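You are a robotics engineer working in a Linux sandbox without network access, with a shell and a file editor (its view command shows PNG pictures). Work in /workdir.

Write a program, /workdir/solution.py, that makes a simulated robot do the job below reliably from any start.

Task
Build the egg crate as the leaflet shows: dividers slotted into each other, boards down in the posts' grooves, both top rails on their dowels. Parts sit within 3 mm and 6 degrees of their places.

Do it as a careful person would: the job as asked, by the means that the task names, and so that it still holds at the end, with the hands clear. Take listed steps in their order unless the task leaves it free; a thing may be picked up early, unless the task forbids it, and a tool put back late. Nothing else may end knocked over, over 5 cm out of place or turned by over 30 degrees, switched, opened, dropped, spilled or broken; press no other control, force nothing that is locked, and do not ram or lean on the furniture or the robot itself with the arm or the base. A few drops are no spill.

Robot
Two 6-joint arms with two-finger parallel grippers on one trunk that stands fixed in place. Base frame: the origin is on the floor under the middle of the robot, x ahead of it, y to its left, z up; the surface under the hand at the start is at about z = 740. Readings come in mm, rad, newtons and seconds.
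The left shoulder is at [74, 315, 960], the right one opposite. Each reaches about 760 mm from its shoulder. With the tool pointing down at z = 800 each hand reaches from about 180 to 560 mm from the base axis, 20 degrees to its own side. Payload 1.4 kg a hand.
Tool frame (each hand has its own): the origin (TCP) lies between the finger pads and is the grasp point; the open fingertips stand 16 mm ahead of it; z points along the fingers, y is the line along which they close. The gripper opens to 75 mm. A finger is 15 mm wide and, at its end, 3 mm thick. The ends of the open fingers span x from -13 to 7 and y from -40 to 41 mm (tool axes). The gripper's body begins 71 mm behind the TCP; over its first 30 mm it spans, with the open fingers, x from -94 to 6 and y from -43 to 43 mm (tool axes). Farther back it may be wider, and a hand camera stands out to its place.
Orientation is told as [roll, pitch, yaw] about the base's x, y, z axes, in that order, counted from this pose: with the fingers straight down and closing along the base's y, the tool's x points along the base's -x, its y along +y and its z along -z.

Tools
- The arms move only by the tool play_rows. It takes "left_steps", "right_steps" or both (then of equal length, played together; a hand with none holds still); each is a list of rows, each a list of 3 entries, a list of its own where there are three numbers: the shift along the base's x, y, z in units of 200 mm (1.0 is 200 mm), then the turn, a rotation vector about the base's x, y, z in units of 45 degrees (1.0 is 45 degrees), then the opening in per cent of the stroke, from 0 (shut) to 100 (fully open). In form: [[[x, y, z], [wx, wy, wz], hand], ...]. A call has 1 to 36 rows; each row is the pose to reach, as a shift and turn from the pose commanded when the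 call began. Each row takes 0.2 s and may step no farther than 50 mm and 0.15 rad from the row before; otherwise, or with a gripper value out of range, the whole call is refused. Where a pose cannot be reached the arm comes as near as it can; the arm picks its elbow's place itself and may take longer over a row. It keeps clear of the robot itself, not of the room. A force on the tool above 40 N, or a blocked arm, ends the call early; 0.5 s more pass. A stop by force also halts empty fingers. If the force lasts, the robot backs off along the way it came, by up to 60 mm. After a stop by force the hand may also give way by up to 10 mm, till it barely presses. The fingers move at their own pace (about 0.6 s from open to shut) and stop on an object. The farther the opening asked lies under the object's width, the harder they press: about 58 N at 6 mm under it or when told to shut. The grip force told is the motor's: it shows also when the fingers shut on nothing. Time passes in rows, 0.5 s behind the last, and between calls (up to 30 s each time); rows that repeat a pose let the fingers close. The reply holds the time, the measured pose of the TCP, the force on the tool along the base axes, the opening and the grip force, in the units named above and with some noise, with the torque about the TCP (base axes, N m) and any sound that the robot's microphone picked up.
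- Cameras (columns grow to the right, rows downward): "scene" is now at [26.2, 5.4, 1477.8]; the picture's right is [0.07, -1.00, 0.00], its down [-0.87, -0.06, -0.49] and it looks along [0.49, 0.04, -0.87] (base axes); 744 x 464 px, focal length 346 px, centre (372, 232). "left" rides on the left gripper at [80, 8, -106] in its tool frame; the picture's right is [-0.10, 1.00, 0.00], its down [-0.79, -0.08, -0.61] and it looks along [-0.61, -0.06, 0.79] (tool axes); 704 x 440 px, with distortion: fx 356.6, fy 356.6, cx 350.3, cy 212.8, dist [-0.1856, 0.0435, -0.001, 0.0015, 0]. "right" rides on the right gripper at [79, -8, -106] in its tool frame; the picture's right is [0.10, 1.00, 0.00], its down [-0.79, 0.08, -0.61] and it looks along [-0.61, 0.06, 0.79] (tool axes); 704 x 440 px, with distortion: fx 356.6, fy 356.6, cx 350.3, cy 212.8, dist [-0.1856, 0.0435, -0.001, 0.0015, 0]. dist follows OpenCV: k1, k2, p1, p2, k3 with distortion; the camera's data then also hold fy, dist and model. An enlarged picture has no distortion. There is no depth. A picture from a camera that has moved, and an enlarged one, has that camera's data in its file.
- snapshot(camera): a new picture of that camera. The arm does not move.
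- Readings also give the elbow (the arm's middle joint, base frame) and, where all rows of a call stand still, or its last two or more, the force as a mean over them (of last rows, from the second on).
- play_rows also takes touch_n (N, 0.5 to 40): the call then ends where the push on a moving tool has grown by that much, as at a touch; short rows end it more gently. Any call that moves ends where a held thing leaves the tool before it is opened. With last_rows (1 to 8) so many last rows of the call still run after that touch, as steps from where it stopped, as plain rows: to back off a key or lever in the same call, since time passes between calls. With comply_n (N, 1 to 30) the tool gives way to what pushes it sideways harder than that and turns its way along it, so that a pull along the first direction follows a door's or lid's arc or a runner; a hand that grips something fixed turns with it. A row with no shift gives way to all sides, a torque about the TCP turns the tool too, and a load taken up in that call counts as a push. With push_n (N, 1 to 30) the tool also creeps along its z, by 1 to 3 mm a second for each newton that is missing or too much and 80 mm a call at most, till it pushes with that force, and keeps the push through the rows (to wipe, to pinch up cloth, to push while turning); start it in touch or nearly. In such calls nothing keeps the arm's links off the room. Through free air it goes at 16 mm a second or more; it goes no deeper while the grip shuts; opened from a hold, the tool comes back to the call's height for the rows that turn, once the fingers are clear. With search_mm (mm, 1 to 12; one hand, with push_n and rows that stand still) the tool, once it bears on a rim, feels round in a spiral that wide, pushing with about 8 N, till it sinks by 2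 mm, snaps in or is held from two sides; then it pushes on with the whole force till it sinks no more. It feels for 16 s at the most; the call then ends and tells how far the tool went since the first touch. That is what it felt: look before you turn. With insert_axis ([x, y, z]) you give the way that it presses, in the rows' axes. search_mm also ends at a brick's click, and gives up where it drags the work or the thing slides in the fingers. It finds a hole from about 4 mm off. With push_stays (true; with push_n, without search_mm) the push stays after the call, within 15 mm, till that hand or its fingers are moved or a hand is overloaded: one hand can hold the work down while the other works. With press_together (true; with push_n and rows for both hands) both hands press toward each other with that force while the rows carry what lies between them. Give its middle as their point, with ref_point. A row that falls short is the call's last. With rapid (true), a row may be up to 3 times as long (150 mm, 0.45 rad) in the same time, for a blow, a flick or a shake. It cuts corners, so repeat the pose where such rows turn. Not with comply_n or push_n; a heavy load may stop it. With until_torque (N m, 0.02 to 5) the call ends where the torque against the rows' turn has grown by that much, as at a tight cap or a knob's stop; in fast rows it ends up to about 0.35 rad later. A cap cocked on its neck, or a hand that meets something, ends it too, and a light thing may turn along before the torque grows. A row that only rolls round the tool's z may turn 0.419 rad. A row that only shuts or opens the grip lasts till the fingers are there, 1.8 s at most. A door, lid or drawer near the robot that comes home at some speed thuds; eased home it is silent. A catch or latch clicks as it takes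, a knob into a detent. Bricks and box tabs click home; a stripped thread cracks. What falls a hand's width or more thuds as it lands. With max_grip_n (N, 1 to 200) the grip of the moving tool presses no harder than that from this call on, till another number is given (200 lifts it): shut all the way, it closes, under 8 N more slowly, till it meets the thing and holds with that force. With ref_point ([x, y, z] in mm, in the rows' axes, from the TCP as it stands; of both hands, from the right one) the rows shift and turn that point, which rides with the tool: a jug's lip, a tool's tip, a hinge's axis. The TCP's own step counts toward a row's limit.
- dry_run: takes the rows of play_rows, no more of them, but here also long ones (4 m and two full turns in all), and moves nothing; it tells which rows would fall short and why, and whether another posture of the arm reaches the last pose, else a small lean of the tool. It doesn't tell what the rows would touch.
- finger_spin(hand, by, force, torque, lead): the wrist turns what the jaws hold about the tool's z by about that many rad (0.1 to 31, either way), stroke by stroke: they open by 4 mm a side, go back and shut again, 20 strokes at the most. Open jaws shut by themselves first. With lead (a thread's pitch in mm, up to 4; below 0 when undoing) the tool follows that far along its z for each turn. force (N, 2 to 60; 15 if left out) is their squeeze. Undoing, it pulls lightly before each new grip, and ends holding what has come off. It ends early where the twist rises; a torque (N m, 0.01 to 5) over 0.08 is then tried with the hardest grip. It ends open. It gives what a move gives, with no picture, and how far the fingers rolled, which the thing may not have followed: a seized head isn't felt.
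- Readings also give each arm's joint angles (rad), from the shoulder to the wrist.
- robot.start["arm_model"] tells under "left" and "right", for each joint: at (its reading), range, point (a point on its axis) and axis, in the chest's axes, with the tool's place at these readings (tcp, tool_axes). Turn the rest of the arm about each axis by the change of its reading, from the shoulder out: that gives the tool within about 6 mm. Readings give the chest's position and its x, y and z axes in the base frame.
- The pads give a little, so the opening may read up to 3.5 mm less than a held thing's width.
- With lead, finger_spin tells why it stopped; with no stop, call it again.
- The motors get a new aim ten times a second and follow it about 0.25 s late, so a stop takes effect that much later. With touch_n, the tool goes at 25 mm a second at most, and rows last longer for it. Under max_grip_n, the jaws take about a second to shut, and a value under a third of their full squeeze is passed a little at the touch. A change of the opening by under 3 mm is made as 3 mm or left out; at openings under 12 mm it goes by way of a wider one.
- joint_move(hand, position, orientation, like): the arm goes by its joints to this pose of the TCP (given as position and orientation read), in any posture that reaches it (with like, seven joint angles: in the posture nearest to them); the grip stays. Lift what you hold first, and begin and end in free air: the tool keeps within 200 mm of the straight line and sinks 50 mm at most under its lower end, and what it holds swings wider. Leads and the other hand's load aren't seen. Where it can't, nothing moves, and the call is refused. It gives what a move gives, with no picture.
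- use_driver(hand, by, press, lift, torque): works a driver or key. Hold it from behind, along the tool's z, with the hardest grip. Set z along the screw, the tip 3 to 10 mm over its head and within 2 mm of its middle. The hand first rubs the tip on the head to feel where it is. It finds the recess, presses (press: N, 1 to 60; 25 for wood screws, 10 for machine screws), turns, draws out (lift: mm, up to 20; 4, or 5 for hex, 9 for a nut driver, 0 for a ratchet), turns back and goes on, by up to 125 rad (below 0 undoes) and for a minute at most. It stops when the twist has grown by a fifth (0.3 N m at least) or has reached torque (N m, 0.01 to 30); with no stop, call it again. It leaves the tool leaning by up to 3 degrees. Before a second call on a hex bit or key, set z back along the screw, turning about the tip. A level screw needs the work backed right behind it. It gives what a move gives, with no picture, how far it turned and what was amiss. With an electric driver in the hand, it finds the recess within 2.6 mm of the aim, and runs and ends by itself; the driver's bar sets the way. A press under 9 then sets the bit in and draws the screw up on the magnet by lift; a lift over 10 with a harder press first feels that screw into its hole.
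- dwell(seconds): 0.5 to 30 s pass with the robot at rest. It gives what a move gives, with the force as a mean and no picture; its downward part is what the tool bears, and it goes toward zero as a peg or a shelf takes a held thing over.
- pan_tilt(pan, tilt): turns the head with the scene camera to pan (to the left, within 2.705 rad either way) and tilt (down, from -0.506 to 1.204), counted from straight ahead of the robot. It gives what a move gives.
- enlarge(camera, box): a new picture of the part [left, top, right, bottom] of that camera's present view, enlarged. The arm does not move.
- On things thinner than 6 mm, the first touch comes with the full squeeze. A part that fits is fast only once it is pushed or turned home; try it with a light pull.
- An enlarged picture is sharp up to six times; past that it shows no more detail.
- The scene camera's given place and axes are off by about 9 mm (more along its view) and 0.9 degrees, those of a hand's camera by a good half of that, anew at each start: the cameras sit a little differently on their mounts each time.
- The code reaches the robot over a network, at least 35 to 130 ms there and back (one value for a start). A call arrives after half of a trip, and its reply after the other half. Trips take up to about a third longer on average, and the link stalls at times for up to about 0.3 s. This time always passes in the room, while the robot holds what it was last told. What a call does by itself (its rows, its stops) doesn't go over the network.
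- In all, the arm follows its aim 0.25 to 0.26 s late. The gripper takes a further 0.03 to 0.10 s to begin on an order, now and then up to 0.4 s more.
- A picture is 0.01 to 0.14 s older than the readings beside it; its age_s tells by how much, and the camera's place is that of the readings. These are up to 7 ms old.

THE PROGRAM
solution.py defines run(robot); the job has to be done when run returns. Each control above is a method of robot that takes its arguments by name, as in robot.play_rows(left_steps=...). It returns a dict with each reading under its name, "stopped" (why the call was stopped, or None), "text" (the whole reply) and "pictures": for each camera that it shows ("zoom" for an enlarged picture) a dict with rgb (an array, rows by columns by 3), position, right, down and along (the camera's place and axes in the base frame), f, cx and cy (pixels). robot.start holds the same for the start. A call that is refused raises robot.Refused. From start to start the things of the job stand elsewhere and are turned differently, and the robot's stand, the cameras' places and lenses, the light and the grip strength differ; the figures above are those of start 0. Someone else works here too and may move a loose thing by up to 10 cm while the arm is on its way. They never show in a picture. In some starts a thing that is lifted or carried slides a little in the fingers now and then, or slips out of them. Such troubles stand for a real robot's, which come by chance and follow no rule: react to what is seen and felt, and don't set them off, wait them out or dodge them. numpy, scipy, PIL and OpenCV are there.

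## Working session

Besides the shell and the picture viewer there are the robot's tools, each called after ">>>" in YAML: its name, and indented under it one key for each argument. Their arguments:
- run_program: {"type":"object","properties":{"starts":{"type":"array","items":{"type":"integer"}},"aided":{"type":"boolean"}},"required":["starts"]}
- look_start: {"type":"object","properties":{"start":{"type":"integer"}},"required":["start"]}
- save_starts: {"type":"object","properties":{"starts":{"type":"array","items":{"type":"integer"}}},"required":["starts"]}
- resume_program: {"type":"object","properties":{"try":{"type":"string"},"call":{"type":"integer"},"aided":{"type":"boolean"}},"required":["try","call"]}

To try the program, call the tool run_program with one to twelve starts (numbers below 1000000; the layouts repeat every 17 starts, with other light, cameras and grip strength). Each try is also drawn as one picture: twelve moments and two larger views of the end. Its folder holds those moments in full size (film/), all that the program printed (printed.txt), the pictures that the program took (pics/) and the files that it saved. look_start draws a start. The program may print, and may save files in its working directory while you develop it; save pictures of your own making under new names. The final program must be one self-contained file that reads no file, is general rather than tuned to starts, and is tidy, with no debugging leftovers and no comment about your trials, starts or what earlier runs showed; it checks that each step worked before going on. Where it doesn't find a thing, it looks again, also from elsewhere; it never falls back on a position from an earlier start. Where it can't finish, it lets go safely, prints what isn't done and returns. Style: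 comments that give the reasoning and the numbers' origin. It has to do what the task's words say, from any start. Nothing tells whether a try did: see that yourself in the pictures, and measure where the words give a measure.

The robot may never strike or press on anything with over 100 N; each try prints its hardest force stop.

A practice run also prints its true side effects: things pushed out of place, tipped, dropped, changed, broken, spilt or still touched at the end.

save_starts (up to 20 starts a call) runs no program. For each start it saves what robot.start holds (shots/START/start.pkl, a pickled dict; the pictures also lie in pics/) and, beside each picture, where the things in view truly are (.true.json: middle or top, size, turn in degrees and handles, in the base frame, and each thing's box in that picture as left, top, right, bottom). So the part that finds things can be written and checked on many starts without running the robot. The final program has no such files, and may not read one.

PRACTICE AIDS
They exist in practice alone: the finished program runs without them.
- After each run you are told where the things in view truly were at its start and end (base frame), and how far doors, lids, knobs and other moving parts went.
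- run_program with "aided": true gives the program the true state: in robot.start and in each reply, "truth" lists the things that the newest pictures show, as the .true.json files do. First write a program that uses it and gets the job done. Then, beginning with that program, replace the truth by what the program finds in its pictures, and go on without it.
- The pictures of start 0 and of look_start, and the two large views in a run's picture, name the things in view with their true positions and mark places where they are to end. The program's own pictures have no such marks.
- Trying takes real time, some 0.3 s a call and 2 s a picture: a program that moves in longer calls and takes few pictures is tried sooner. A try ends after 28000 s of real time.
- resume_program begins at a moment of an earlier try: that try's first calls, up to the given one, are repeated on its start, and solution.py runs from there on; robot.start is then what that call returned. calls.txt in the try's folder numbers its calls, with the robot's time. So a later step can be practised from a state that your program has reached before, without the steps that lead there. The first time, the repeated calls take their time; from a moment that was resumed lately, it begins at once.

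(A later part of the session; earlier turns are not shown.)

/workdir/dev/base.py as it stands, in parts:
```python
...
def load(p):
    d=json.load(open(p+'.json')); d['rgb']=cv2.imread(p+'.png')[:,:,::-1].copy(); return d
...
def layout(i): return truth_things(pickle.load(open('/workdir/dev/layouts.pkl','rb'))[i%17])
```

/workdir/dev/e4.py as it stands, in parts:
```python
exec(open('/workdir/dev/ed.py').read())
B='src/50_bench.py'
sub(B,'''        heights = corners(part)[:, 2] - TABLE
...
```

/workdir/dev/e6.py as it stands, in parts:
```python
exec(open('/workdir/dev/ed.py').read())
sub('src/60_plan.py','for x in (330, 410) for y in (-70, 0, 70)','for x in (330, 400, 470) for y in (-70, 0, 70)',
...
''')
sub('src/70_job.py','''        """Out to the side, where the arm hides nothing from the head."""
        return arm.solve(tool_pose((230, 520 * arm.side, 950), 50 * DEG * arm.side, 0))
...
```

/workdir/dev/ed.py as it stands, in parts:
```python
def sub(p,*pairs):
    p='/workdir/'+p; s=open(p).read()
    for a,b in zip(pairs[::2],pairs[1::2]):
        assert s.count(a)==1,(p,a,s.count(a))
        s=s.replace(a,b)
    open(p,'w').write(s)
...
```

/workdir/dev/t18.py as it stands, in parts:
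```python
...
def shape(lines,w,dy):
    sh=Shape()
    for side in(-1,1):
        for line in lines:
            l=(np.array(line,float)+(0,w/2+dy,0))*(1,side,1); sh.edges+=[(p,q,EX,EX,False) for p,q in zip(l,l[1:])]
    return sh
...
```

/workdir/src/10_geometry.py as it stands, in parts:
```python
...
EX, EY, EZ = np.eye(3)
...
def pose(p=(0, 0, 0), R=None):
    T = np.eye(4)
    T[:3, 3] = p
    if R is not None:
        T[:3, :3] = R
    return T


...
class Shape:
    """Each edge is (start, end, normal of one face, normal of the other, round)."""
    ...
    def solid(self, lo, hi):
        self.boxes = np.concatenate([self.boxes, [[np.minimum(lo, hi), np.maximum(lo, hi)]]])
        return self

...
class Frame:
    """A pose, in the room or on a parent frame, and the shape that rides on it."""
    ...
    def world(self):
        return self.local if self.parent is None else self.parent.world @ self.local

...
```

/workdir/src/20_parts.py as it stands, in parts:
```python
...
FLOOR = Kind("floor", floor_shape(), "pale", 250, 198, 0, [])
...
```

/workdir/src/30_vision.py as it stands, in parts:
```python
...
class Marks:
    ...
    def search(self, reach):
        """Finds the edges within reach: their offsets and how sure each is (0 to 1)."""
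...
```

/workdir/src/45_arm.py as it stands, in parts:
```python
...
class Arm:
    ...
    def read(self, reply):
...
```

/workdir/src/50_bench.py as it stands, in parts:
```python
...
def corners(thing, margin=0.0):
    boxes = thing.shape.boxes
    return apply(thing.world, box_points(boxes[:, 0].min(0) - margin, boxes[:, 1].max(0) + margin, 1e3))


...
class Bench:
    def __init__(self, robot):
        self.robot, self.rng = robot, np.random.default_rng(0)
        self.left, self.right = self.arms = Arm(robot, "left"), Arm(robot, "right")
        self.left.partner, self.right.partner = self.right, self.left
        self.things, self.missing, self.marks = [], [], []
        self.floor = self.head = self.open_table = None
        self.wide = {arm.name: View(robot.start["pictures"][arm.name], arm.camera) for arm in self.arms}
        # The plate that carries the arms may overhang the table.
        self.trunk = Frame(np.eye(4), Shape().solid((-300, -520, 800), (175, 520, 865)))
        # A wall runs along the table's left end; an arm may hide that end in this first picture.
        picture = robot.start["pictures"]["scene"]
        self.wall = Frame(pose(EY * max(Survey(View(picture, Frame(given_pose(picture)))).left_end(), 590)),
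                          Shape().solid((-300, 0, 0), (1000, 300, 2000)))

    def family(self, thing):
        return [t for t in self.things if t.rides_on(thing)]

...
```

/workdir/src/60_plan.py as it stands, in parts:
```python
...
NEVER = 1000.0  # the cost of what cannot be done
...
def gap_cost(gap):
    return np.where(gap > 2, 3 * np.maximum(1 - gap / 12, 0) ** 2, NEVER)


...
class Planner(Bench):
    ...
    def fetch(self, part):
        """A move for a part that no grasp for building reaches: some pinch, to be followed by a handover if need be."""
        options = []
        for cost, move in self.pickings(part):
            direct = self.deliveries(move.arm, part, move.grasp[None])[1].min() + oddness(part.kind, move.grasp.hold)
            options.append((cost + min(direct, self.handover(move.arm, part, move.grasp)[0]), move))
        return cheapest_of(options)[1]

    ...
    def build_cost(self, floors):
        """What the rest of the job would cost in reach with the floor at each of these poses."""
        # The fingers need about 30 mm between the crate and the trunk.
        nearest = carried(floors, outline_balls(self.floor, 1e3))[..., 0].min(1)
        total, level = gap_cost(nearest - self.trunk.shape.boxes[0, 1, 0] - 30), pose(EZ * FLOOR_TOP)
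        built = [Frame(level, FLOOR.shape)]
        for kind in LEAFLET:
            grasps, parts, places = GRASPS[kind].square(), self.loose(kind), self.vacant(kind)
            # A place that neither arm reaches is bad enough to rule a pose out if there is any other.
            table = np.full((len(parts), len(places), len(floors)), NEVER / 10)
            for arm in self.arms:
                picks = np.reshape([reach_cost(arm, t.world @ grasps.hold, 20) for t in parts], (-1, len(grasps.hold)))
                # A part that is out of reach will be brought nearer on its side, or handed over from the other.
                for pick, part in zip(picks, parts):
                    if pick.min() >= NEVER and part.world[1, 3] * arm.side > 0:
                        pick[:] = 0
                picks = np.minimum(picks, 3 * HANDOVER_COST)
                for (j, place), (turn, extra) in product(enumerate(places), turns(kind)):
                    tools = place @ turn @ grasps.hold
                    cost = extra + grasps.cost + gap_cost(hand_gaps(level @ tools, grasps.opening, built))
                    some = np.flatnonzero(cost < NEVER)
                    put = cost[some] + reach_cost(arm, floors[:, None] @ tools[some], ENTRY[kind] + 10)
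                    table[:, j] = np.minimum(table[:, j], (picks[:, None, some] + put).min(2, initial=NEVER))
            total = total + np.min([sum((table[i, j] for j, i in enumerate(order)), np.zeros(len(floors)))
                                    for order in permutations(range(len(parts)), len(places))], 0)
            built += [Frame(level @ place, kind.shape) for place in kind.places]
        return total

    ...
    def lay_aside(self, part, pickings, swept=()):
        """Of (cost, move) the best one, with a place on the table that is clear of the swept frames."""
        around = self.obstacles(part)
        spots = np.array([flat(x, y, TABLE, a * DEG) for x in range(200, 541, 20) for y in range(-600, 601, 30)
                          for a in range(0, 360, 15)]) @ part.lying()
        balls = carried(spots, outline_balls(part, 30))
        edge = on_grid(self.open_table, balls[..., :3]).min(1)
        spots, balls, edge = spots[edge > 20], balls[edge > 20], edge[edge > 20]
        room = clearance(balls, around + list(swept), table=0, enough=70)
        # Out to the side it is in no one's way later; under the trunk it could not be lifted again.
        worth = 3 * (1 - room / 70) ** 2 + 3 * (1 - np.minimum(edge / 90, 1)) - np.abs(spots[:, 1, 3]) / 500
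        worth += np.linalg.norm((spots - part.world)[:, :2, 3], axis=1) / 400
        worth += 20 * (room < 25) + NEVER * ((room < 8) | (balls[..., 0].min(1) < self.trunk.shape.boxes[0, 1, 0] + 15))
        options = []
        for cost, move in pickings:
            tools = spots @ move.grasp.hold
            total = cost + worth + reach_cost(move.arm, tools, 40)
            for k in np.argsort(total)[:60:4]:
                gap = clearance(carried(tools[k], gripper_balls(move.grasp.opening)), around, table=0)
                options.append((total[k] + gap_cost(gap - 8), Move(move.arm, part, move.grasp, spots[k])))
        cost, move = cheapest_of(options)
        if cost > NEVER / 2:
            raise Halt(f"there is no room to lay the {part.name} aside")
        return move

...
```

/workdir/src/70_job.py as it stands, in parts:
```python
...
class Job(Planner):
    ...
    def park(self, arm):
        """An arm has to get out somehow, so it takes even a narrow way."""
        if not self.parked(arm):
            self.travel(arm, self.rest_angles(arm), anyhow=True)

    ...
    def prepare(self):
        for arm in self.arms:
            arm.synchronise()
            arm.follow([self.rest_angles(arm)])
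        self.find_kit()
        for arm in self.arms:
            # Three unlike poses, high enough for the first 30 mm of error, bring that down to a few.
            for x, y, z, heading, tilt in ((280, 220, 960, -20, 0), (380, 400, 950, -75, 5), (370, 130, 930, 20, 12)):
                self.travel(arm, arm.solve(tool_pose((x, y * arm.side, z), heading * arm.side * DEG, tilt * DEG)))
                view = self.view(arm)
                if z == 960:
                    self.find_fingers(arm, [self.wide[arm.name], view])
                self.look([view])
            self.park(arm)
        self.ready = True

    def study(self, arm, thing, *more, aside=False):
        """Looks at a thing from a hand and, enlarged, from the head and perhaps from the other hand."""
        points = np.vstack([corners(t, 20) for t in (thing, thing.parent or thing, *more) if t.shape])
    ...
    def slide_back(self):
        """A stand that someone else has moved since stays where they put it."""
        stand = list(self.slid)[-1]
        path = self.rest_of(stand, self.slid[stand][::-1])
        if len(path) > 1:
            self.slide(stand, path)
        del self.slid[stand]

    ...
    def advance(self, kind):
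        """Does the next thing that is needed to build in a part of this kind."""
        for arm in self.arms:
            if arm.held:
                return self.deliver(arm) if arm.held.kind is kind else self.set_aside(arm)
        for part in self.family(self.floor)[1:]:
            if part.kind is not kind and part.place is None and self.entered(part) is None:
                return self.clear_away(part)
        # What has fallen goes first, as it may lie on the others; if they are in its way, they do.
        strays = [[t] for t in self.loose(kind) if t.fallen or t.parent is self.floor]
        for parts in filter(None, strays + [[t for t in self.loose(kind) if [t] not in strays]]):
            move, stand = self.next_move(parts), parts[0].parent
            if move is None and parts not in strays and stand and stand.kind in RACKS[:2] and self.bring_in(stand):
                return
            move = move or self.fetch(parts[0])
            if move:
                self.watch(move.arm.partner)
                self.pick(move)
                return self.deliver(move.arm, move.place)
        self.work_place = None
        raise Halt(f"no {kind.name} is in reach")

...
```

```bash
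cd /workdir; cat dev/hook.py; cat dev/t17.py; cat dev/build.sh; cat dev/t33.py; ls -d */ | head -30
```

```text
# ---- development hooks: log file and overlays
import time as _time, traceback as _tb, sys as _sys, pickle as _pickle
np.set_printoptions(precision=2,suppress=True,linewidth=200)
_L=open('log.txt','w'); _S={'n':0,'clock':0,'calls':0,'depth':0,'pulses':0}
def _log(*a):
    print('%4d %6.1f'%(_S['calls'],_S['clock']),' '*_S['depth'],*a,file=_L); _L.flush()
def _f(v): return '['+' '.join('%.1f'%x for x in np.ravel(v))+']'
def _tw(t): return _f(np.r_[t[:3],t[3:]/DEG])
def _draw(view,marks):
    im=np.ascontiguousarray(view.rgb[:,:,::-1]).copy()
    b=view.blind>0; im[b]=im[b]*.8+(50,0,0)
    for m in marks:
        if m.view is view:
            for p,w in zip(m.uv,m.residuals(1.)[1]):
                cv2.circle(im,tuple((p*8).round().astype(int)),5,(0,255,0) if w>.15 else (255,0,255),-1,cv2.LINE_AA,3)
    return cv2.copyMakeBorder(im,0,max(0,470-im.shape[0]),0,0,0)[:470]
class _Robot:
    def __init__(s,r): s._r=r
    def __getattr__(s,k):
        v=getattr(s._r,k)
        if k in('start','Refused'): return v
        def f(**kw):
            _S['calls']+=1
            out=v(**kw); _S['clock']=out.get('clock',_S['clock']); _S['last']=out
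            rest=' '.join(l for l in out['text'].split('\n') if not l.startswith(('clock','left_','right_','chest','head pan')))
            if out.get('stopped'): _log('STOPPED',k,rest[:300])
            elif k=='play_rows' and any(w in rest for w in('thud','click','sound','short','hear')): _log('TEXT',rest[:300])
            return out
        return f
def _wrap(cls,name,after=None,before=None):
    if not hasattr(cls,name): return
    f=getattr(cls,name)
    def g(self,*a,**k):
        c=before(self,*a,**k) if before else _log(name,*[getattr(x,'name',None) or getattr(getattr(x,'part',0),'name','') for x in a])
        _S['depth']+=1
        try: r=f(self,*a,**k)
        except Exception as e:
            _S['depth']-=1
            if after and name=='look': after(self,c,None,*a,**k)
            _log(name,'RAISED',type(e).__name__,e) if not hasattr(e,'_seen') else 0
            if not isinstance(e,Halt) and not hasattr(e,'_seen'): _log(_tb.format_exc()[-600:])
            e._seen=1; raise
        _S['depth']-=1
        if after: after(self,c,r,*a,**k)
        return r
    setattr(cls,name,g)
def _b_look(self,views,*w,**k): return [a.hand.local for a in self.arms],[t.local for t in w],_time.time()
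def _a_look(self,c,r,views,*w,**k):
    _S['n']+=1
    s='look#%d %.1fs'%(_S['n'],_time.time()-c[2])+''.join(' %d/%.2f'%support([m]) for m in self.marks)
    for a,T in zip(self.arms,c[0]):
        d=twist_between(T,a.hand.local)
        if np.abs(d).max()>0 and views[0].camera is a.camera: s+=' hand'+_tw(d)
    for t,T in zip(w,c[1]): s+=' %s %d/%.2f'%(t.name[:5],*support(self.marks,t))+(_tw(twist_between(T,t.local)) if t.parent is not None else _f(twist_between(T,t.local)[[0,1,5]]*(1,1,1/DEG)))
    if w and _S.get('place') is not None and w[0].kind in LEAFLET and self.floor in w: s+=' AT'+_tw(twist_between(self.floor.world@_S['place'],w[0].world))
    if w and w[0].parent is None: s+=' @'+_f(np.r_[w[0].world[:2,3],yaw_of(w[0].world)/DEG])+' z%.1f'%[a for a in self.arms if views[0].camera is a.camera or views[0].camera is self.head][0].hand.world[2,3]
    _log(s)
    cv2.imwrite('look%03d.jpg'%_S['n'],np.hstack([_draw(v,self.marks) for v in views]),[cv2.IMWRITE_JPEG_QUALITY,88])
_wrap(Bench,'look',_a_look,_b_look)
_wrap(Bench,'seek',lambda self,c,r,v,s,sc,f,l:_log('  seek moved',f.name or 'hand',_tw(twist_between(c,f.local))) if r else 0,lambda self,v,s,sc,f,l:f.local)
def _b_ins(self,arm,part,place): _S['place']=place; _log('insert',part.name,_f(place[:2,3]))
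_wrap(Job,'insert',None,_b_ins)
for _n in('pick','watch','park','let_go','slide','recover','put_down','take_stock','hand_over','clear_away','set_aside','inspect','finish','lose','slide_back'): _wrap(Job,_n)
_wrap(Job,'drag',lambda self,c,r,arm,t,path:_log('dragged',_f(np.r_[t.world[:2,3],yaw_of(t.world)/DEG]),'goal',_f(np.r_[path[-1][:2,3],yaw_of(path[-1])/DEG])),lambda self,arm,t,path:_log('drag',arm.name,t.name,_f(np.r_[t.world[:2,3],yaw_of(t.world)/DEG]),len(path)))
def _a_grip(self,c,r,arm,thing,g,*a,**k): _log('gripped',arm.width,'w%.0f d%.0f cost %.1f'%(g.width,g.depth,g.cost),'q',_f(arm.q/DEG))
_wrap(Job,'grip',_a_grip)
_wrap(Job,'lower',lambda self,c,r,arm,part,goal,*a,**k:_log('lowered',_f(c),'->',_tw(twist_between(goal,part.world))),lambda self,arm,part,goal,*a,**k:self.heights(part,goal))
_P=open('pulses.txt','w')
def _b_pulse(self,c): _S['pulses']+=1; _S['bk']=self.stickiness.copy(); return self.q
def _a_pulse(self,c,r,ch):
    sw=_sys._getframe(2).f_code.co_name!='settle'
    if sw: _log('swing',_f(ch[1]/DEG*10),_f((self.q-c)/DEG*10))
    print(_S['calls'],self.side,int(sw),int(self.held is not None),*['%.3f'%v for v in np.r_[c,ch,_S['bk'][(ch<0).astype(int),np.arange(6)],self.q-c]/DEG],file=_P); _P.flush()
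_wrap(Arm,'pulse',_a_pulse,_b_pulse)
_wrap(Job,'thread',lambda self,c,r,*a:0 if r else _log('RETREAT'),lambda self,arm,*a:_log('thread q',_f(arm.q/DEG)))
_wrap(Arm,'settle',lambda self,c,r,goal,*a,**k:_log('settle',c[1],_S['pulses']-c[0],'pulses -> %.2f'%r,_tw(twist_between(goal,self.hand.world))),lambda self,goal,*a,**k:(_S['pulses'],_tw(twist_between(goal,self.hand.world))))
_wrap(Bench,'find_fingers',lambda self,c,r,arm,*a:_log('fingers',r,_tw(twist_between(c,arm.camera.local))),lambda self,arm,*a:arm.camera.local)
def _a_kit(self,c,r,*a):
    _log('kit',[(t.name,_f(np.r_[t.world[:2,3],yaw_of(t.world)/DEG]),'%.2f'%support(self.marks,t)[1]) for t in self.things if t.parent is None])
_wrap(Bench,'find_kit',_a_kit)
_wrap(Job,'prepare',lambda self,c,r:[_log(a.name,'errors',_f(a.errors[:12]/DEG),_tw(a.errors[12:18]),_tw(a.errors[18:])) for a in self.arms])
def _a_seat(self,c,r,part):
    _log('seat',part.name,'OK' if part.place is not None else 'NO',_tw(twist_between(self.floor.world@c,part.world)) if c is not None else 'not entered')
_wrap(Job,'seat',_a_seat,lambda self,part:self.entered(part))
_wrap(Job,'advance',None,lambda self,kind:None)
_wrap(Job,'turn_to_fit',lambda self,c,r,part,*a,**k:_log('turned',part.name,_tw(twist_between(c,part.local))) if not np.allclose(c,part.local) else 0,lambda self,part,*a,**k:part.local)
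def _a_ff(self,c,r,part): _log('found',part.name,_f((part.world@part.kind.middle)[:3,3]),'up',_f(part.world[2,:3]*10),'on',part.parent and part.parent.name)
_wrap(Job,'find_fallen',_a_ff)
_locate=locate
def locate(kind,clues,chart,op,last,reach,rng):
    t0=_time.time(); T,s=_locate(kind,clues,chart,op,last,reach,rng); _S['loc']=_S.get('loc',0)+1; job=_S['job']
    _log('locate#%d %.0fs'%(_S['loc'],_time.time()-t0),kind.name,'score %.2f'%s,_f((T@kind.middle)[:3,3]),'up',_f(T[2,:3]*10))
    views=[c.view for c in clues]; p=Thing(kind,T); ms=[Marks(v,[p],job.things+[p]) for v in views]; ms=[m for m in ms if len(m.uv)]
    for m in ms: m.search(4)
    cv2.imwrite('loc%03d.jpg'%_S['loc'],np.hstack([_draw(v,ms) for v in views[-2:]]),[cv2.IMWRITE_JPEG_QUALITY,88])
    _pickle.dump(dict(kind=kind.name,last=last,reach=reach,T=T,open=job.open_table,things=[(t.name,t.world) for t in job.things],
        views=[dict(rgb=cv2.imencode('.png',v.rgb)[1],f=v.f,centre=v.centre,dist=v.dist,blind=np.packbits(v.blind),T=v.camera.world) for v in views]),open('loc%03d.pkl'%_S['loc'],'wb'))
    return T,s
_wrap(Job,'prepare',None,lambda self:_S.update(job=self))
def _a_way(self,c,r,part,place):
    if part.kind is CROSS and not self.tied(): _log('  leans',_f(self.rims(CROSS,place,SLOT_END)),'ends',r[1].ends,'plumb',r[3].height)
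_wrap(Job,'way_in',_a_way,lambda *a:0)
def _a_wed(self,c,r,kind,place):
    if kind in(SIDE,END): _log('  posts',_f(self.rims(kind,place,POST_HEIGHT)),'WEDGED' if r else '')
_wrap(Job,'wedged',_a_wed,lambda *a:0)
_run=run
def run(robot):
    t0=_time.time()
    try: _run(_Robot(robot))
    except Exception: _log(_tb.format_exc()); print(_tb.format_exc()[-700:])
    _log('END real %.0f s'%(_time.time()-t0))
exec(open('/workdir/dev/base.py').read())
class R: Refused=KeyError
def bench(i):
    r=R(); r.start=pickle.load(open(f'/workdir/shots/{i}/start.pkl','rb')); b=Job(r)
    b.things=layout(i); b.floor=[t for t in b.things if t.kind is FLOOR][0]
    for a in b.arms: a.errors[:]=0; a.errors[12]=float(__import__("os").environ.get("SH",0))
    p=r.start['pictures']['scene']; v=View(p,Frame(given_pose(p))); b.open_table=Survey(v).open_table(b.things)
    for a in b.arms: go(b,a,b.rest_angles(a),False)
    return b
def go(b,a,q,plan=True):
    if plan:
        pass
    a.q=q; a.hand.local=a.links(q)[-1]
def fmt(T): return '(%d,%d,%d)'%(T[0,3],T[1,3],yaw_of(T)/DEG)
# a kinematic stand-in for the robot
def _follow(a,path,*k,**kw): a.q=np.array(path[-1]); a.hand.local=a.links(a.q)[-1]; return True
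Arm.follow=_follow; Arm.play=lambda a,aims,**k:True; Arm.synchronise=lambda a:None; Arm.settle=lambda a,goal,*k:(_follow(a,[a.solve(goal)]),0)[1]
def _open(a,o): a.width=min(o,75) if o else a.last
Arm.open_to=_open
Job.view=lambda *a,**k:None; Job.look=lambda *a,**k:None; Job.turn_to_fit=lambda *a,**k:None; Job.inspect=lambda s:None
_grip=Job.grip
def grip(s,arm,t,g,*a):
    arm.last=g.width-1; _grip(s,arm,t,g,*a); slant=np.linalg.norm(rotvec((inv(g.hold)@g.take)[:3,:3]))/DEG
    print(' %s:%s%.1f%s'%(t.name[:2],arm.name[0],g.cost,'/%.0f'%slant if slant>1 else ''),end='')
Job.grip=grip
_ins=Job.insert
def ins(s,arm,part,place): _ins(s,arm,part,place); print("e%d"%(arm.q[2]/DEG) if arm.q[2]<-30*DEG else "",end="")
Job.insert=ins
def drag(s,arm,t,path): hold=inv(t.world)@arm.hand.world; t.local=path[-1]; _follow(arm,[arm.solve(t.world@hold)]); print(fmt(t.world),end='')
Job.drag=drag
Job.thread=lambda s,arm,part,place:_follow(arm,[arm.solve(s.floor.world@place@inv(part.local))])
_ho=Job.hand_over
def ho(s,m): print(' HO',end=''); _ho(s,m)
Job.hand_over=ho
if __name__=='__main__':
  for i in map(int,sys.argv[1:]):
    b=bench(i); t0=time.time(); print(i,end='')
    try: b.build()
    except Halt as e: print('  HALT',e)
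    print(' left',len(b.undone()),'t %.1f'%(time.time()-t0),flush=True)
#!/bin/bash
# build.sh [extra files...] : solution.py from src/*.py (+ dev extras)
cd /workdir; : > solution.py
first=1
for f in src/*.py "$@"; do [ $first = 1 ] || printf '\n\n' >> solution.py; first=0; cat $f >> solution.py; done
python3 -m py_compile solution.py && wc -l solution.py
exec(open('/workdir/dev/t17.py').read().split("if __name__")[0])
KN={k.name:k for k in LEAFLET+RACKS+[FLOOR]}
def state(run,n):
    d=pickle.load(open('/workdir/runs/%s/loc%03d.pkl'%(run.replace('/','_start'),n),'rb'))
    b=bench(int(run.split('/')[1])%17); b.things=[Thing(KN[a],T) for a,T in d['things']]; b.floor=b.things[0]; b.open_table=d['open']
    for t in b.things:
        if t.kind in LEAFLET:
            for r in b.things:
                if r.kind in RACKS and any(k is t.kind and np.linalg.norm((r.world@L-t.world)[:3,3])<8 for k,L in r.kind.stock): t.attach(r)
            if t.parent is None: b.seat(t)
    p=Thing(KN[d['kind']],d['T']); p.fallen=True; b.missing.append(p); b.adopt(p); return b,p
def tell(b,p):
    m=b.next_move([p]); s='next' if m else 'fetch'; m=m or b.fetch(p)
    if m is None: return 'NONE'
    g=m.grasp; D=inv(g.hold)@g.take
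    return '%s %s cost %.1f w%d d%d slant %s shift %s z %s at %s'%(s,m.arm.name,g.cost,g.width,g.depth,(rotvec(D[:3,:3])/DEG).round(),D[:3,3].round(),(p.world@g.take)[:3,2].round(1),g.take[:3,3].round())
if __name__=='__main__':
  for a in sys.argv[1:]:
    if ':' in a: run,n=a.split(':'); b,p=state(run,int(n))
    else:
        b=bench(15); p=min(b.loose(RAIL),key=lambda t:t.world[0,3]); p.local=shifted(p.local,EX*(float(a)-p.local[0,3]))
    print(a,p.name,[float(round(c,1)) for c,m in b.pickings(p)][::3],tell(b,p),flush=True)
__pycache__/
dev/
pics/
runs/
shots/
src/
start0/
```

```bash
cd /workdir; for d in runs/029_start*; do echo $d; grep -h "kit \|errors" $d/log.txt | cut -c1-260 | sed 's/errors \[[^]]*\]//' ; done | head -60; cat dev/base.py | head -40
```

```text
runs/029_start73
  11   10.3    kit [('floor', '[558.7 41.4 -6.2]', '0.88'), ('short stand', '[393.7 344.3 -98.6]', '0.74'), ('long stand', '[511.8 -232.9 -82.4]', '0.80'), ('post block', '[576.9 343.2 -120.4]', '0.83'), ('top rail', '[335.7 31.0 -57.4]', '0.92'), ('top rail',
  25   50.6   left  [-1.1 4.2 1.8 0.0 -0.2 -0.0] [-1.0 0.5 -0.1 -0.8 -0.1 0.2]
  25   50.6   right  [3.3 6.4 0.1 -0.2 -0.1 -0.0] [-0.6 -0.3 -0.2 0.0 -0.1 0.2]
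runs/029_start74
  11   10.8    kit [('floor', '[532.6 65.6 93.8]', '0.97'), ('short stand', '[371.6 390.0 -108.0]', '0.77'), ('long stand', '[608.4 -195.6 -73.0]', '0.71'), ('post block', '[554.3 335.9 -106.5]', '0.83'), ('top rail', '[410.3 -174.9 68.8]', '0.99'), ('top rail
  25   51.4   left  [6.1 8.5 -0.2 0.2 0.0 0.0] [-0.9 0.6 0.1 0.7 0.1 -0.0]
  25   51.4   right  [4.4 9.2 1.2 0.1 -0.0 -0.0] [-1.0 0.0 -0.1 0.1 -0.1 -0.1]
runs/029_start75
  11   11.0    kit [('floor', '[365.1 29.6 1.7]', '0.91'), ('short stand', '[281.6 295.8 -61.4]', '0.77'), ('long stand', '[445.1 -219.1 -73.9]', '0.75'), ('post block', '[483.3 324.3 -115.9]', '0.85'), ('top rail', '[282.7 -197.6 -95.3]', '0.98'), ('top rail'
  25   50.7   left  [-26.4 -9.4 -4.2 0.3 -0.0 0.0] [0.9 0.9 0.2 -0.2 -0.6 -0.2]
  25   50.7   right  [-16.1 -3.0 -1.4 -0.2 -0.1 -0.1] [-0.3 -1.5 -0.3 -0.4 -0.6 0.4]
runs/029_start76
  11    9.9    kit [('floor', '[485.2 38.5 -168.5]', '0.89'), ('short stand', '[398.6 362.6 -90.3]', '0.76'), ('long stand', '[502.0 -325.9 -89.5]', '0.78'), ('post block', '[551.0 307.9 -77.7]', '0.90'), ('top rail', '[347.3 -299.1 94.4]', '0.98'), ('top rail
  25   50.8   left  [-7.5 -11.1 0.4 0.1 -0.1 0.0] [1.6 0.9 -0.5 -0.1 -1.0 -0.6]
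  25   50.8   right  [-30.3 0.2 -6.0 -0.6 0.1 -0.1] [0.1 -1.7 0.1 -0.0 -0.5 0.2]
runs/029_start77
  11   10.8    kit [('floor', '[536.3 151.5 4.3]', '0.90'), ('short stand', '[323.1 387.9 -110.2]', '0.77'), ('long stand', '[396.9 -225.9 -73.7]', '0.85'), ('post block', '[541.6 407.1 -78.5]', '0.86'), ('top rail', '[337.1 104.6 95.3]', '0.98'), ('top rail',
  25   51.8   left  [0.3 -8.2 4.4 0.1 -0.2 0.0] [-2.6 -0.2 -0.3 -0.5 -0.2 0.4]
  25   51.8   right  [-4.5 -5.1 -1.5 -0.1 0.1 -0.0] [0.9 -1.5 0.0 0.1 0.1 0.3]
runs/029_start78
  11    9.5    kit [('floor', '[537.4 39.0 95.5]', '0.96'), ('short stand', '[386.5 348.0 -97.0]', '0.73'), ('long stand', '[526.1 -249.3 -92.7]', '0.75'), ('post block', '[650.1 334.4 -71.9]', '0.86'), ('top rail', '[298.1 -171.3 82.9]', '0.98'), ('top rail',
  25   50.5   left  [7.8 -5.7 4.7 0.2 -0.2 -0.0] [-1.0 0.9 -0.2 0.2 -0.4 0.0]
  25   50.5   right  [9.7 -5.0 3.4 -0.1 -0.2 -0.1] [-0.7 -1.3 -0.6 0.3 -0.5 0.3]
runs/029_start79
  11   10.0    kit [('floor', '[490.7 -43.8 36.6]', '0.84'), ('short stand', '[368.6 306.6 -75.1]', '0.78'), ('long stand', '[594.6 -316.8 -71.3]', '0.75'), ('post block', '[515.2 266.3 -97.2]', '0.84'), ('top rail', '[283.7 -70.0 98.5]', '0.93'), ('top rail',
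  25   49.6   left  [1.5 -0.4 1.6 0.1 -0.1 0.1] [-0.5 1.5 -0.3 -0.4 -0.0 -0.2]
  25   49.6   right  [3.8 -0.5 0.6 0.1 -0.1 -0.0] [-1.1 -0.5 0.3 0.1 0.0 0.1]
runs/029_start80
  11   11.7    kit [('floor', '[528.2 54.8 -20.8]', '0.90'), ('short stand', '[403.5 333.1 -56.0]', '0.75'), ('long stand', '[542.0 -185.5 -77.1]', '0.81'), ('post block', '[641.7 375.0 -60.8]', '0.88'), ('top rail', '[306.5 -163.4 81.3]', '0.98'), ('top rail'
  25   53.0   left  [0.8 2.8 -0.4 0.2 -0.1 0.1] [-1.1 1.9 0.1 0.3 0.3 -0.4]
  25   53.0   right  [13.8 3.5 0.8 0.1 -0.0 -0.0] [-0.5 -1.7 0.3 0.1 0.3 0.3]
runs/029_start81
  11   11.3    kit [('floor', '[483.1 29.9 93.8]', '0.97'), ('short stand', '[381.9 338.0 -108.7]', '0.76'), ('long stand', '[517.4 -216.0 -82.7]', '0.81'), ('post block', '[632.0 340.8 -99.5]', '0.83'), ('top rail', '[389.3 -219.9 90.8]', '0.98'), ('top rail'
  25   52.1   left  [24.0 4.3 3.3 -0.1 -0.1 0.0] [-1.0 0.5 0.0 -0.0 -0.5 -0.0]
  25   52.1   right  [17.5 5.0 0.6 -0.3 -0.1 -0.0] [-0.5 -1.0 -0.2 0.2 -0.5 0.2]
runs/029_start82
  11   10.7    kit [('floor', '[478.6 52.0 33.0]', '0.88'), ('short stand', '[328.5 397.2 -69.7]', '0.74'), ('long stand', '[580.9 -198.8 -84.2]', '0.74'), ('post block', '[571.2 382.6 -81.5]', '0.83'), ('top rail', '[264.1 -199.5 -91.5]', '0.91'), ('top rail'
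  25   53.1   left  [-3.2 -4.1 0.7 0.1 -0.2 0.1] [-1.1 0.4 0.1 -0.4 -1.1 0.3]
  25   53.1   right  [7.5 -0.9 1.8 -0.2 -0.3 0.1] [-0.7 -1.0 0.4 0.3 -0.4 0.1]
runs/029_start83
  11   11.6    kit [('floor', '[299.6 15.0 -0.5]', '0.79'), ('short stand', '[320.6 296.7 -85.4]', '0.74'), ('long stand', '[470.4 -243.9 -114.7]', '0.80'), ('post block', '[559.7 252.3 -73.8]', '0.86'), ('top rail', '[302.6 -326.8 88.9]', '0.98'), ('top rail'
  25   52.4   left  [-4.1 -3.7 -1.4 -0.1 -0.0 -0.1] [0.1 -0.6 0.2 -0.1 -0.7 0.6]
  25   52.4   right  [-5.9 -5.3 2.4 0.0 -0.2 -0.1] [-0.3 -0.2 -0.6 0.3 -0.5 0.4]
runs/029_start84
  11   11.3    kit [('floor', '[533.9 49.2 137.7]', '0.89'), ('short stand', '[374.2 370.9 -104.9]', '0.74'), ('long stand', '[537.1 -237.2 -106.2]', '0.76'), ('post block', '[623.2 362.3 -113.1]', '0.82'), ('top rail', '[363.9 -295.7 75.9]', '1.00'), ('top ra
  25   51.7   left  [3.3 -1.2 1.1 0.1 0.0 0.0] [-0.3 1.0 -0.2 0.5 -0.4 -0.0]
  25   51.7   right  [-4.8 -2.4 0.5 -0.3 -0.1 -0.1] [-0.7 0.1 -0.2 0.3 -0.3 -0.3]
import json,pickle,time,glob,sys
for f in sorted(glob.glob('/workdir/src/*.py')): exec(compile(open(f).read(),f,'exec'))
np.set_printoptions(precision=2,suppress=True,linewidth=170)
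def load(p):
    d=json.load(open(p+'.json')); d['rgb']=cv2.imread(p+'.png')[:,:,::-1].copy(); return d
def draw(view,marks,scale=1):
    im=cv2.resize(view.rgb[:,:,::-1],None,fx=scale,fy=scale,interpolation=cv2.INTER_LINEAR).copy()
    if view.blind is not None:
        b=cv2.resize(view.blind,im.shape[1::-1],interpolation=cv2.INTER_NEAREST)>0; im[b]=im[b]*.7+(70,0,0)
    m=[m for m in marks if m.view is view]
    if m:
        m=m[0]
        w=m.residuals(1.)[1] if hasattr(m,'sure') else np.ones(len(m.uv))
        for p,ww in zip(m.uv,w):
            cv2.circle(im,tuple((((p+.5)*scale-.5)*8).round().astype(int)),6,(0,255,0) if ww>.15 else (255,0,255),-1,cv2.LINE_AA,3)
    return im
KINDS={'egg crate floor':(FLOOR,758),'corner post':(POST,756),'long divider':(LONG,748),'long side board':(SIDE,748),'end board':(END,748),'top rail':(RAIL,740),'cross divider':(CROSS,748)}
def truth_things(t):
    T=[Thing(KINDS[x['name']][0],flat(*x['centre'][:2],KINDS[x['name']][1],x['yaw']*DEG)) for x in t if x['name'] in KINDS]
    for r in RACKS:
        ps=[p for p in T if p.kind in [k for k,_ in r.stock]]
        if len(ps)!=len(r.stock): continue
        c=np.mean([p.world[:2,3] for p in ps],0)
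        yaw=yaw_of(ps[0].world) if r.name!='post block' else yaw_of(max(ps,key=lambda p:p.world[1,3]).world)+QUARTER
        rk=Thing(r,flat(*c,740,yaw)); T.append(rk)
        for p in ps: p.attach(rk)
    return T
def layout(i): return truth_things(pickle.load(open('/workdir/dev/layouts.pkl','rb'))[i%17])
```

```bash
cd /workdir; cat > dev/t36.py <<'E'
exec(open('/workdir/dev/base.py').read())
import re
rows=[]
for d in sorted(glob.glob('/workdir/runs/02[3-9]_start*')):
    try: L=open(d+'/log.txt').read()
    except OSError: continue
    i=int(d.split('start')[1])
    k=re.search(r"kit \[\('floor', '\[([^\]]*)\]",L); e=re.findall(r"errors \[[^\]]*\] \[([^\]]*)\]",L)
    if not k or len(e)<2: continue
    fl=[t for t in layout(i) if t.kind is FLOOR][0]
    est=np.array(k.group(1).split(),float); e=np.array([x.split() for x in e[:2]],float)
    rows.append([i,est[0]-fl.world[0,3],e[:,0].mean(),est[1]-fl.world[1,3],e[:,1].mean()])
r=np.array(rows); print(len(r)); print(r[r[:,0]>72].round(0))
print('x world sd',r[:,1].std(),'mean',r[:,1].mean(),'resid',(r[:,1]-r[:,2]).mean(),(r[:,1]-r[:,2]).std(),np.polyfit(r[:,2],r[:,1],1))
E
python3 dev/t36.py
```

```text
62
[[ 73.   4.   1.   9.   5.]
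 [ 74.   8.   5.   6.   9.]
 [ 75.  -8. -21.  -5.  -6.]
 [ 76.  -8. -19.  -6.  -5.]
 [ 77.   0.  -2. -10.  -7.]
 [ 78.   3.   9.  -6.  -5.]
 [ 79.   4.   3.   1.  -0.]
 [ 80.  16.   7.   7.   3.]
 [ 81.  16.  21.   5.   5.]
 [ 82.   4.   2.   4.  -2.]
 [ 83.  -4.  -5.  -7.  -4.]
 [ 84.   3.  -1.  -1.  -2.]]
x world sd 8.487419226105605 mean 1.3870967741935438 resid 3.0701612903225755 6.750510492508645 [0.61 2.41]
```

```bash
cd /workdir; ls shots | tr '\n' ' '; ls shots/15 shots/15/pics
```

```text
0 1 10 11 12 13 14 15 16 2 3 4 5 6 7 8 9 shots/15:
pics
start.pkl

shots/15/pics:
000_left.json
000_left.png
000_left.true.json
000_right.json
000_right.png
000_right.true.json
000_scene.json
000_scene.png
000_scene.true.json
```

View /workdir/shots/15/pics/000_scene.png

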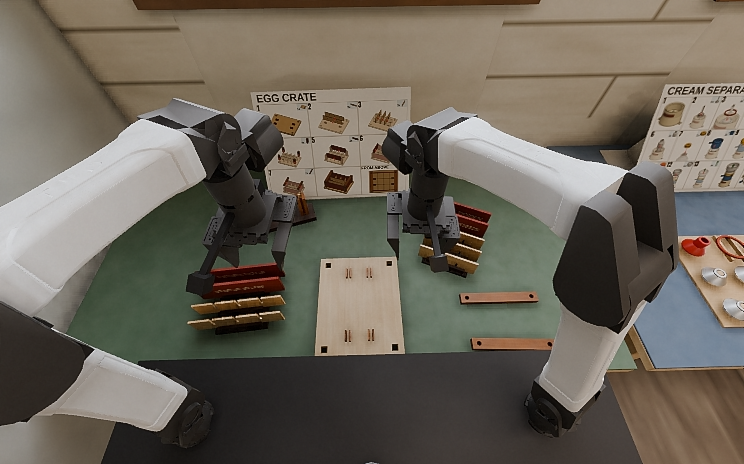

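```bash
cd /workdir; export OMP_NUM_THREADS=1; cat > dev/t37.py <<'E'
exec(open('/workdir/dev/base.py').read())
# the plate's front edge in the start pictures, at assumed heights, relative to the camera's given pose
for i in range(17):
    p=pickle.load(open(f'/workdir/shots/{i}/start.pkl','rb'))['pictures']['scene']
    g=p['rgb'].astype(float).mean(2); xs=[]
    for u in range(300,460,20):
        col=g[:,u-2:u+3].mean(1); ref=np.median(col[430:455]); v=440
        while v>250 and abs(col[v]-ref)<12: v-=1
        d=np.array(p['along'])+np.array(p['right'])*(u-p['cx'])/p['f']+np.array(p['down'])*(v+.5-p['cy'])/p['f']
        xs.append(p['position'][0]+d[0]*(865-p['position'][2])/d[2])
    print(i,'%.0f'%np.median(xs),'cam',np.round(p['position']))
E
python3 dev/t37.py; grep -h -B3 -A3 STOPPED runs/029_start79/log.txt | cut -c1-250
```

```text
0 162 cam [  26.    5. 1478.]
1 152 cam [  26.    9. 1478.]
2 -10 cam [  18.    2. 1471.]
3 165 cam [  27.    3. 1479.]
4 69 cam [  25.   -9. 1477.]
5 188 cam [  27.   -1. 1478.]
6 170 cam [  27.   34. 1486.]
7 123 cam [  20.    8. 1473.]
8 113 cam [  26.   -5. 1478.]
9 159 cam [  27.   27. 1483.]
10 123 cam [  27.    6. 1479.]
11 81 cam [  26.    2. 1478.]
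12 157 cam [  27.    3. 1479.]
13 168 cam [  26.   12. 1478.]
14 128 cam [  24.   14. 1477.]
15 165 cam [  32.   -3. 1483.]
16 11 cam [  24.   13. 1477.]
```

```bash
cd /workdir; export OMP_NUM_THREADS=1; cat > dev/e.py <<'E'
exec(open('/workdir/dev/ed.py').read())
sub('src/50_bench.py',
'''        # The plate that carries the arms may overhang the table.
        self.trunk = Frame(np.eye(4), Shape().solid((-300, -520, 800), (175, 520, 865)))
''','''        # The plate that carries the arms may overhang the table; pictures show its edge at about x = 163.
        self.trunk = Frame(np.eye(4), Shape().solid((-300, -520, 800), (TRUNK_EDGE, 520, 865)))
''')
E
grep -n "^TABLE\|TABLE =\|TABLE," src/10_geometry.py src/20_parts.py | head; cat dev/ed.py; sed -n 268,300p src/60_plan.py
```

```text
src/20_parts.py:5:TABLE = 740.0
src/20_parts.py:131:        self.parent, self.local, self.restless = None, flat(*level[:2, 3], TABLE, yaw_of(level)) @ lie, False
def sub(p,*pairs):
    p='/workdir/'+p; s=open(p).read()
    for a,b in zip(pairs[::2],pairs[1::2]):
        assert s.count(a)==1,(p,a,s.count(a))
        s=s.replace(a,b)
    open(p,'w').write(s)
def between(p,a,b,new):
    """replace from the start of a up to (not including) b"""
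    p='/workdir/'+p; s=open(p).read()
    assert s.count(a)==1,(p,a,s.count(a))
    i=s.index(a); j=s.index(b,i+1) if b else len(s)
    open(p,'w').write(s[:i]+new+s[j:])
        """The places that come next for a part, and by place and grasp the cost of putting it there."""
        kind = part.kind
        way, places, costs = self.passages(kind), [], []
        for place, (turn, extra) in product(self.vacant(kind)[:1 if kind is CROSS else None], turns(kind)):
            places.append(place @ turn)
            tools = self.floor.world @ place @ turn @ way @ grasps.hold
            cost = extra + reach_cost(arm, tools, 8, (1 if lenient else 3) * DEG).max(0)
            gaps = hand_gaps(tools[-1], grasps.opening, self.obstacles(part), cost < NEVER)
            costs.append(cost + gap_cost(gaps + 4 * lenient))
        return places, np.array(costs)

    def pickings(self, part, count=6):
        """The cheapest few pinches of each free arm for a part as it lies, as (cost, move)."""
        grasps, around, options = pinches(part.kind), self.obstacles(part), []
        tools = part.world @ grasps.take
        # The hand comes from above, and the pads can turn only what lies free under it.
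        grasps, tools = grasps[tools[:, 2, 2] < -0.45], tools[tools[:, 2, 2] < -0.45]
        for arm in self.free_arms():
            cost = grasps.cost + reach_cost(arm, tools, 20) + 3 * (1 + tools[:, 2, 2])
            found = []
            for some in np.array_split(np.argsort(cost)[:(cost < NEVER).sum()], 20):
                # The fingertips may touch what the part lies on.
                gaps = hand_gaps(tools[some] @ pose(-EZ * 4), grasps.opening[some], around)
                for g, gap in zip(some[gaps > 2], gaps[gaps > 2]):
                    held = tools[g] @ inv(grasps.hold[g])
                    rising = carried(np.array([shifted(held, EZ * z) for z in (6, 40, 80)]), outline_balls(part))
                    # A fallen part and the hand may each be some millimetres off, and a neighbour topples easily.
                    astray = np.array([shifted(tools[g] @ pose(-EZ * 4), 5 * way) for way in (EX, EY, -EX, -EY)])
                    cost[g] += gap_cost(gap) + 6 * (clearance(rising, around, table=0).min() < 0)
                    cost[g] += 12 * (hand_gaps(astray, grasps.opening[[g] * 4], around).min() < -0.5)
                    found.append((cost[g], Move(arm, part, grasps[g])))
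                if len(found) > 10 * count:
                    break
```

```bash
cd /workdir; export OMP_NUM_THREADS=1; cat > dev/e.py <<'E'
exec(open('/workdir/dev/ed.py').read())
sub('src/50_bench.py',
'''        # The plate that carries the arms may overhang the table.
        self.trunk = Frame(np.eye(4), Shape().solid((-300, -520, 800), (175, 520, 865)))
''','''        # The plate that carries the arms may overhang the table; pictures show its front edge at x = 160 to 168.
        self.trunk = Frame(np.eye(4), Shape().solid((-300, -520, 800), (167, 520, 865)))
''')
sub('src/60_plan.py',
'''        # The fingers need about 30 mm between the crate and the trunk.
''','''        # The fingers need about 38 mm between the crate and the trunk.
''',
'''gap_cost(nearest - self.trunk.shape.boxes[0, 1, 0] - 30), pose''','''gap_cost(nearest - corners(self.trunk)[:, 0].max() - 38), pose''',
'''        worth += 20 * (room < 25) + NEVER * ((room < 8) | (balls[..., 0].min(1) < self.trunk.shape.boxes[0, 1, 0] + 15))
''','''        worth += 20 * (room < 25) + NEVER * ((room < 8) | (balls[..., 0].min(1) < corners(self.trunk)[:, 0].max() + 25))
''')
sub('src/70_job.py',
'''            self.park(arm)
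        self.ready = True
''','''            self.park(arm)
        # All places count from the head camera's given one, which may be 20 mm off; the shoulders show by how much.
        self.trunk.local = pose(EX * np.mean([arm.errors[12] for arm in self.arms]))
        self.ready = True
''')
E
python3 dev/e.py; awk 'length>120' src/*.py; python3 dev/t33.py 211 201 196 191 186 181 176
```

```text
211 top rail [10.2, 11.9, 3.6, 4.0] next right cost 2.9 w24 d10 slant [ 6. -0. -3.] shift [-1.  3. -2.] z [-0.1 -0.4 -0.9] at [ 4. -3. 23.]
201 top rail [11.9, 13.2, 5.0, 5.2] next right cost 4.0 w24 d10 slant [13. -0. -5.] shift [-1.  5. -4.] z [-0.2 -0.4 -0.9] at [ 4. -5. 25.]
196 top rail [11.9, 13.5, 5.1, 5.5] next right cost 4.0 w24 d10 slant [13. -0. -5.] shift [-1.  5. -4.] z [-0.2 -0.4 -0.9] at [ 4. -5. 25.]
191 top rail [12.3, 24.8, 6.6, 8.0] next right cost 4.2 w24 d10 slant [14. -0. -4.] shift [-1.  5. -4.] z [-0.2 -0.3 -0.9] at [31. -5. 25.]
186 top rail [20.2, 38.7, 15.9, 16.8] fetch right cost 7.5 w24 d11 slant [-25.   0.  25.] shift [ 1. -4.  1.] z [-0.4 -0.6 -0.7] at [88. -4. 19.]
181 top rail [18.6] fetch right cost 10.2 w24 d11 slant [-34.  -4.  15.] shift [ 8. -8. -2.] z [-0.6 -0.5 -0.7] at [58. -8. 26.]
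176 top rail [] NONE
```

```bash
cd /workdir; export OMP_NUM_THREADS=1; (timeout 560 python3 dev/t17.py 0 1 2 3 4 5 6 7 8 > dev/o1.txt 2>&1 &) ; timeout 560 python3 dev/t17.py 9 10 11 12 13 14 15 16 > dev/o2.txt 2>&1; sleep 20; cat dev/o1.txt dev/o2.txt | cut -c1-330
```

```text
0 to:r1.0 fl:r0.3(460,0,135) lo:l0.6 lo:l0.4 cr:r0.5 cr:r0.5 cr:r0.3 po:l1.3 po:l1.6 po:l0.5 po:l1.3 si:l0.8 si:l0.6 en:r2.3/3 to:r1.1 lo:r0.0(432,-290,-81) en:r0.5 to:r0.5 to:r0.3 lo:r0.0(512,-250,-81) left 0 t 20.2
1 fl:l0.0(400,100,149) lo:l0.3 lo:l0.3 cr:r0.8 cr:r0.5 cr:r0.5 po:l1.3 po:l1.0 po:l1.0 po:l0.8 si:l0.3 si:l0.3 en:r1.0 en:r3.3/3 to:r0.8 to:r0.6 left 0 t 12.6
2 to:l0.9 fl:l0.3(460,60,-14) lo:l0.4 lo:l0.4 cr:r1.3 cr:r0.5 cr:r1.3 po:l1.3 po:l0.8 po:l1.3 po:l0.5 si:l0.8 si:l0.4 en:r0.8 en:r1.6 to:l0.0 to:r1.6 left 0 t 14.8
3 to:r0.9 fl:l0.1(420,20,-45) lo:l0.3 lo:l0.4 cr:r0.5 cr:r0.3 cr:r0.3 po:l1.0 po:l0.8 po:l0.5 po:l1.0 si:l0.4 si:l0.6 en:r0.5 en:r2.7/3 to:r0.3 to:r0.5 left 0 t 16.6
4 fl:r0.0(380,-20,-29) lo:l0.4 lo:l0.3 cr:r0.3 cr:r0.1 cr:r0.3 po:l0.1 po:l1.0 po:l0.5 po:l1.3 si:l0.6 si:l0.4 en:r0.1 en:r0.5 to:r0.0 to:r0.3 left 0 t 12.7
5 to:l1.2 fl:l0.3(400,40,119) lo:l0.3 lo:l0.3 cr:r0.5 cr:r0.3 cr:r0.3 po:l0.3 po:l1.0 po:l0.8 po:l0.3 si:l0.6 si:l0.3 en:r0.1 to:r0.9 lo:r0.0(407,-282,-83) en:r0.8 to:r0.3 to:l0.3 lo:r0.0(507,-242,-83) left 0 t 20.0
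6 to:l1.0 to:r0.9 fl:l0.1(360,0,-90) lo:l0.3 lo:l0.3 cr:r0.3 cr:r2.0/3 to:r0.9 lo:r0.9(422,-261,-73) cr:r0.1 po:l1.0 po:l0.0 po:l0.3 po:l0.3 si:l0.3 si:l0.8 en:r0.5 en:r0.0 to:l0.0 to:r0.0 lo:r0.9(602,-201,-73) left 0 t 22.0
7 fl:l0.0(340,20,-179) lo:l0.3 lo:l0.3 cr:r0.3 cr:r0.3 cr:r0.1 po:l0.1 po:l0.0 po:l0.1 po:l0.8 si:l0.3 si:l0.6 en:r0.8 en:r0.0 to:r0.5 to:r1.2 left 0 t 14.6
8 to:r1.2 fl:l0.0(400,20,-29) lo:l0.3 lo:l0.3 cr:r0.3 cr:r0.3 cr:r0.3 po:l0.5 po:l0.3 po:l0.3 po:l0.8 si:l0.4 si:l0.4 en:r0.3 to:r0.9 lo:r0.0(428,-319,-90) en:r0.8 to:r0.1 to:r0.5 lo:r0.0(508,-319,-90) left 0 t 22.2
9 to:l1.0 to:r1.0 fl:l0.0(380,60,149) lo:l0.3 lo:l0.3 cr:r0.5 cr:r0.3 cr:r0.3 po:l0.5 po:l0.3 po:l0.5 po:l0.3 si:l0.3 si:l0.3 en:r0.5 en:r0.3 to:r0.5 to:l0.1 left 0 t 22.0
10 to:r0.9 fl:l0.1(400,20,135) lo:l0.3 lo:l0.3 cr:r0.3 cr:r0.3 cr:r0.3 po:l0.8 po:l1.3 po:l1.0 po:l0.5 si:l0.4 si:l0.4 en:r2.3/3 to:r0.9 lo:r0.0(423,-243,-93) en:r0.5 to:r0.3 to:r0.3 lo:r0.0(523,-243,-93) left 0 t 20.2
11 to:r0.9 fl:r0.0(360,0,90) lo:l0.3 lo:l0.3 cr:r0.3 cr:r0.3 cr:r1.3 po:l0.3 po:l0.0 po:l1.0 po:l0.1 si:l0.8 si:l0.3 to:r0.9 lo:r0.6(431,-277,-71) en:r0.0 en:r0.8 to:r0.0 to:r0.5 lo:r0.6(591,-317,-71) left 0 t 19.4
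12 fl:l0.0(420,40,150) lo:l0.3 lo:l0.3 cr:r0.5 cr:r0.5 cr:r0.3 po:l1.6 po:l1.0 po:l1.0 po:l0.5 si:l0.4 si:l0.6 en:r1.9/3 to:r0.9 lo:r0.0(424,-252,-78) en:r0.8 to:r0.8 to:r0.3 lo:r0.0(524,-192,-78) left 0 t 17.5
13 to:r0.9 fl:l0.0(440,40,135) lo:l0.4 lo:l0.3 cr:r0.5 cr:r0.5 cr:r0.5 po:l1.0 po:l0.8 po:l0.5 po:l1.0 si:l0.6 si:l0.4 en:r0.5 lo:r0.0(420,-241,-83) en:r0.8 to:r0.5 to:r6.5/35 lo:r0.0(500,-221,-83) left 0 t 20.0
14 fl:l0.0(380,20,-45) lo:l0.3 lo:l0.3 cr:r0.3 cr:r0.3 cr:r2.0/3 po:l0.5 po:l0.5 po:l0.8 po:l0.8 si:l0.4 si:l0.4 to:r0.9 lo:r0.5(412,-244,-85) en:r0.3 en:r0.3 to:r0.3 to:r0.3 lo:r0.5(572,-204,-85) left 0 t 19.7
15 fl:l0.0(340,20,0) lo:l0.3 lo:l0.3 cr:r0.3 cr:r0.1 cr:r0.3 po:l0.8 po:l0.8 po:l0.3 po:l0.1 si:l0.4 si:l0.3 en:r0.1 en:r0.8 to:r3.7/14 to:r0.5 left 0 t 15.0
16 fl:l0.1(420,20,135) lo:l0.4 lo:l0.3 cr:r0.5 cr:r0.3 cr:r0.3 po:l1.6 po:l0.5 po:l1.0 po:l1.0 si:l0.6 si:l0.4 en:r0.8 en:r3.3/3 to:r0.5 to:r0.3 left 0 t 12.8
```

```bash
cd /workdir; export OMP_NUM_THREADS=1; cat > dev/e.py <<'E'
exec(open('/workdir/dev/ed.py').read())
sub('src/70_job.py',
'''                return
            move = move or self.fetch(parts[0])
''','''                return
            # A stand that has been slid in and emptied may be what leaves the fingers no room.
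            if move is None and self.slid and len(self.family(list(self.slid)[-1])) == 1:
                return self.slide_back()
            move = move or self.fetch(parts[0])
''')
E
python3 dev/e.py; awk 'length>120' src/*.py; python3 dev/t17.py 13 6 | cut -c1-330; mkdir -p dev/bak/src_030; cp src/*.py dev/bak/src_030/; dev/build.sh dev/hook.py
```

```text
13 to:r0.9 fl:l0.0(440,40,135) lo:l0.4 lo:l0.3 cr:r0.5 cr:r0.5 cr:r0.5 po:l1.0 po:l0.8 po:l0.5 po:l1.0 si:l0.6 si:l0.4 en:r0.5 lo:r0.0(420,-241,-83) en:r0.8 to:r0.5 lo:r0.0(500,-221,-83) to:r6.5/35 left 0 t 21.8
6 to:l1.0 to:r0.9 fl:l0.1(360,0,-90) lo:l0.3 lo:l0.3 cr:r0.3 cr:r2.0/3 to:r0.9 lo:r0.9(422,-261,-73) cr:r0.1 po:l1.0 po:l0.0 po:l0.3 po:l0.3 si:l0.3 si:l0.8 en:r0.5 en:r0.0 to:l0.0 to:r0.0 lo:r0.9(602,-201,-73) left 0 t 24.3
2883 solution.py
```

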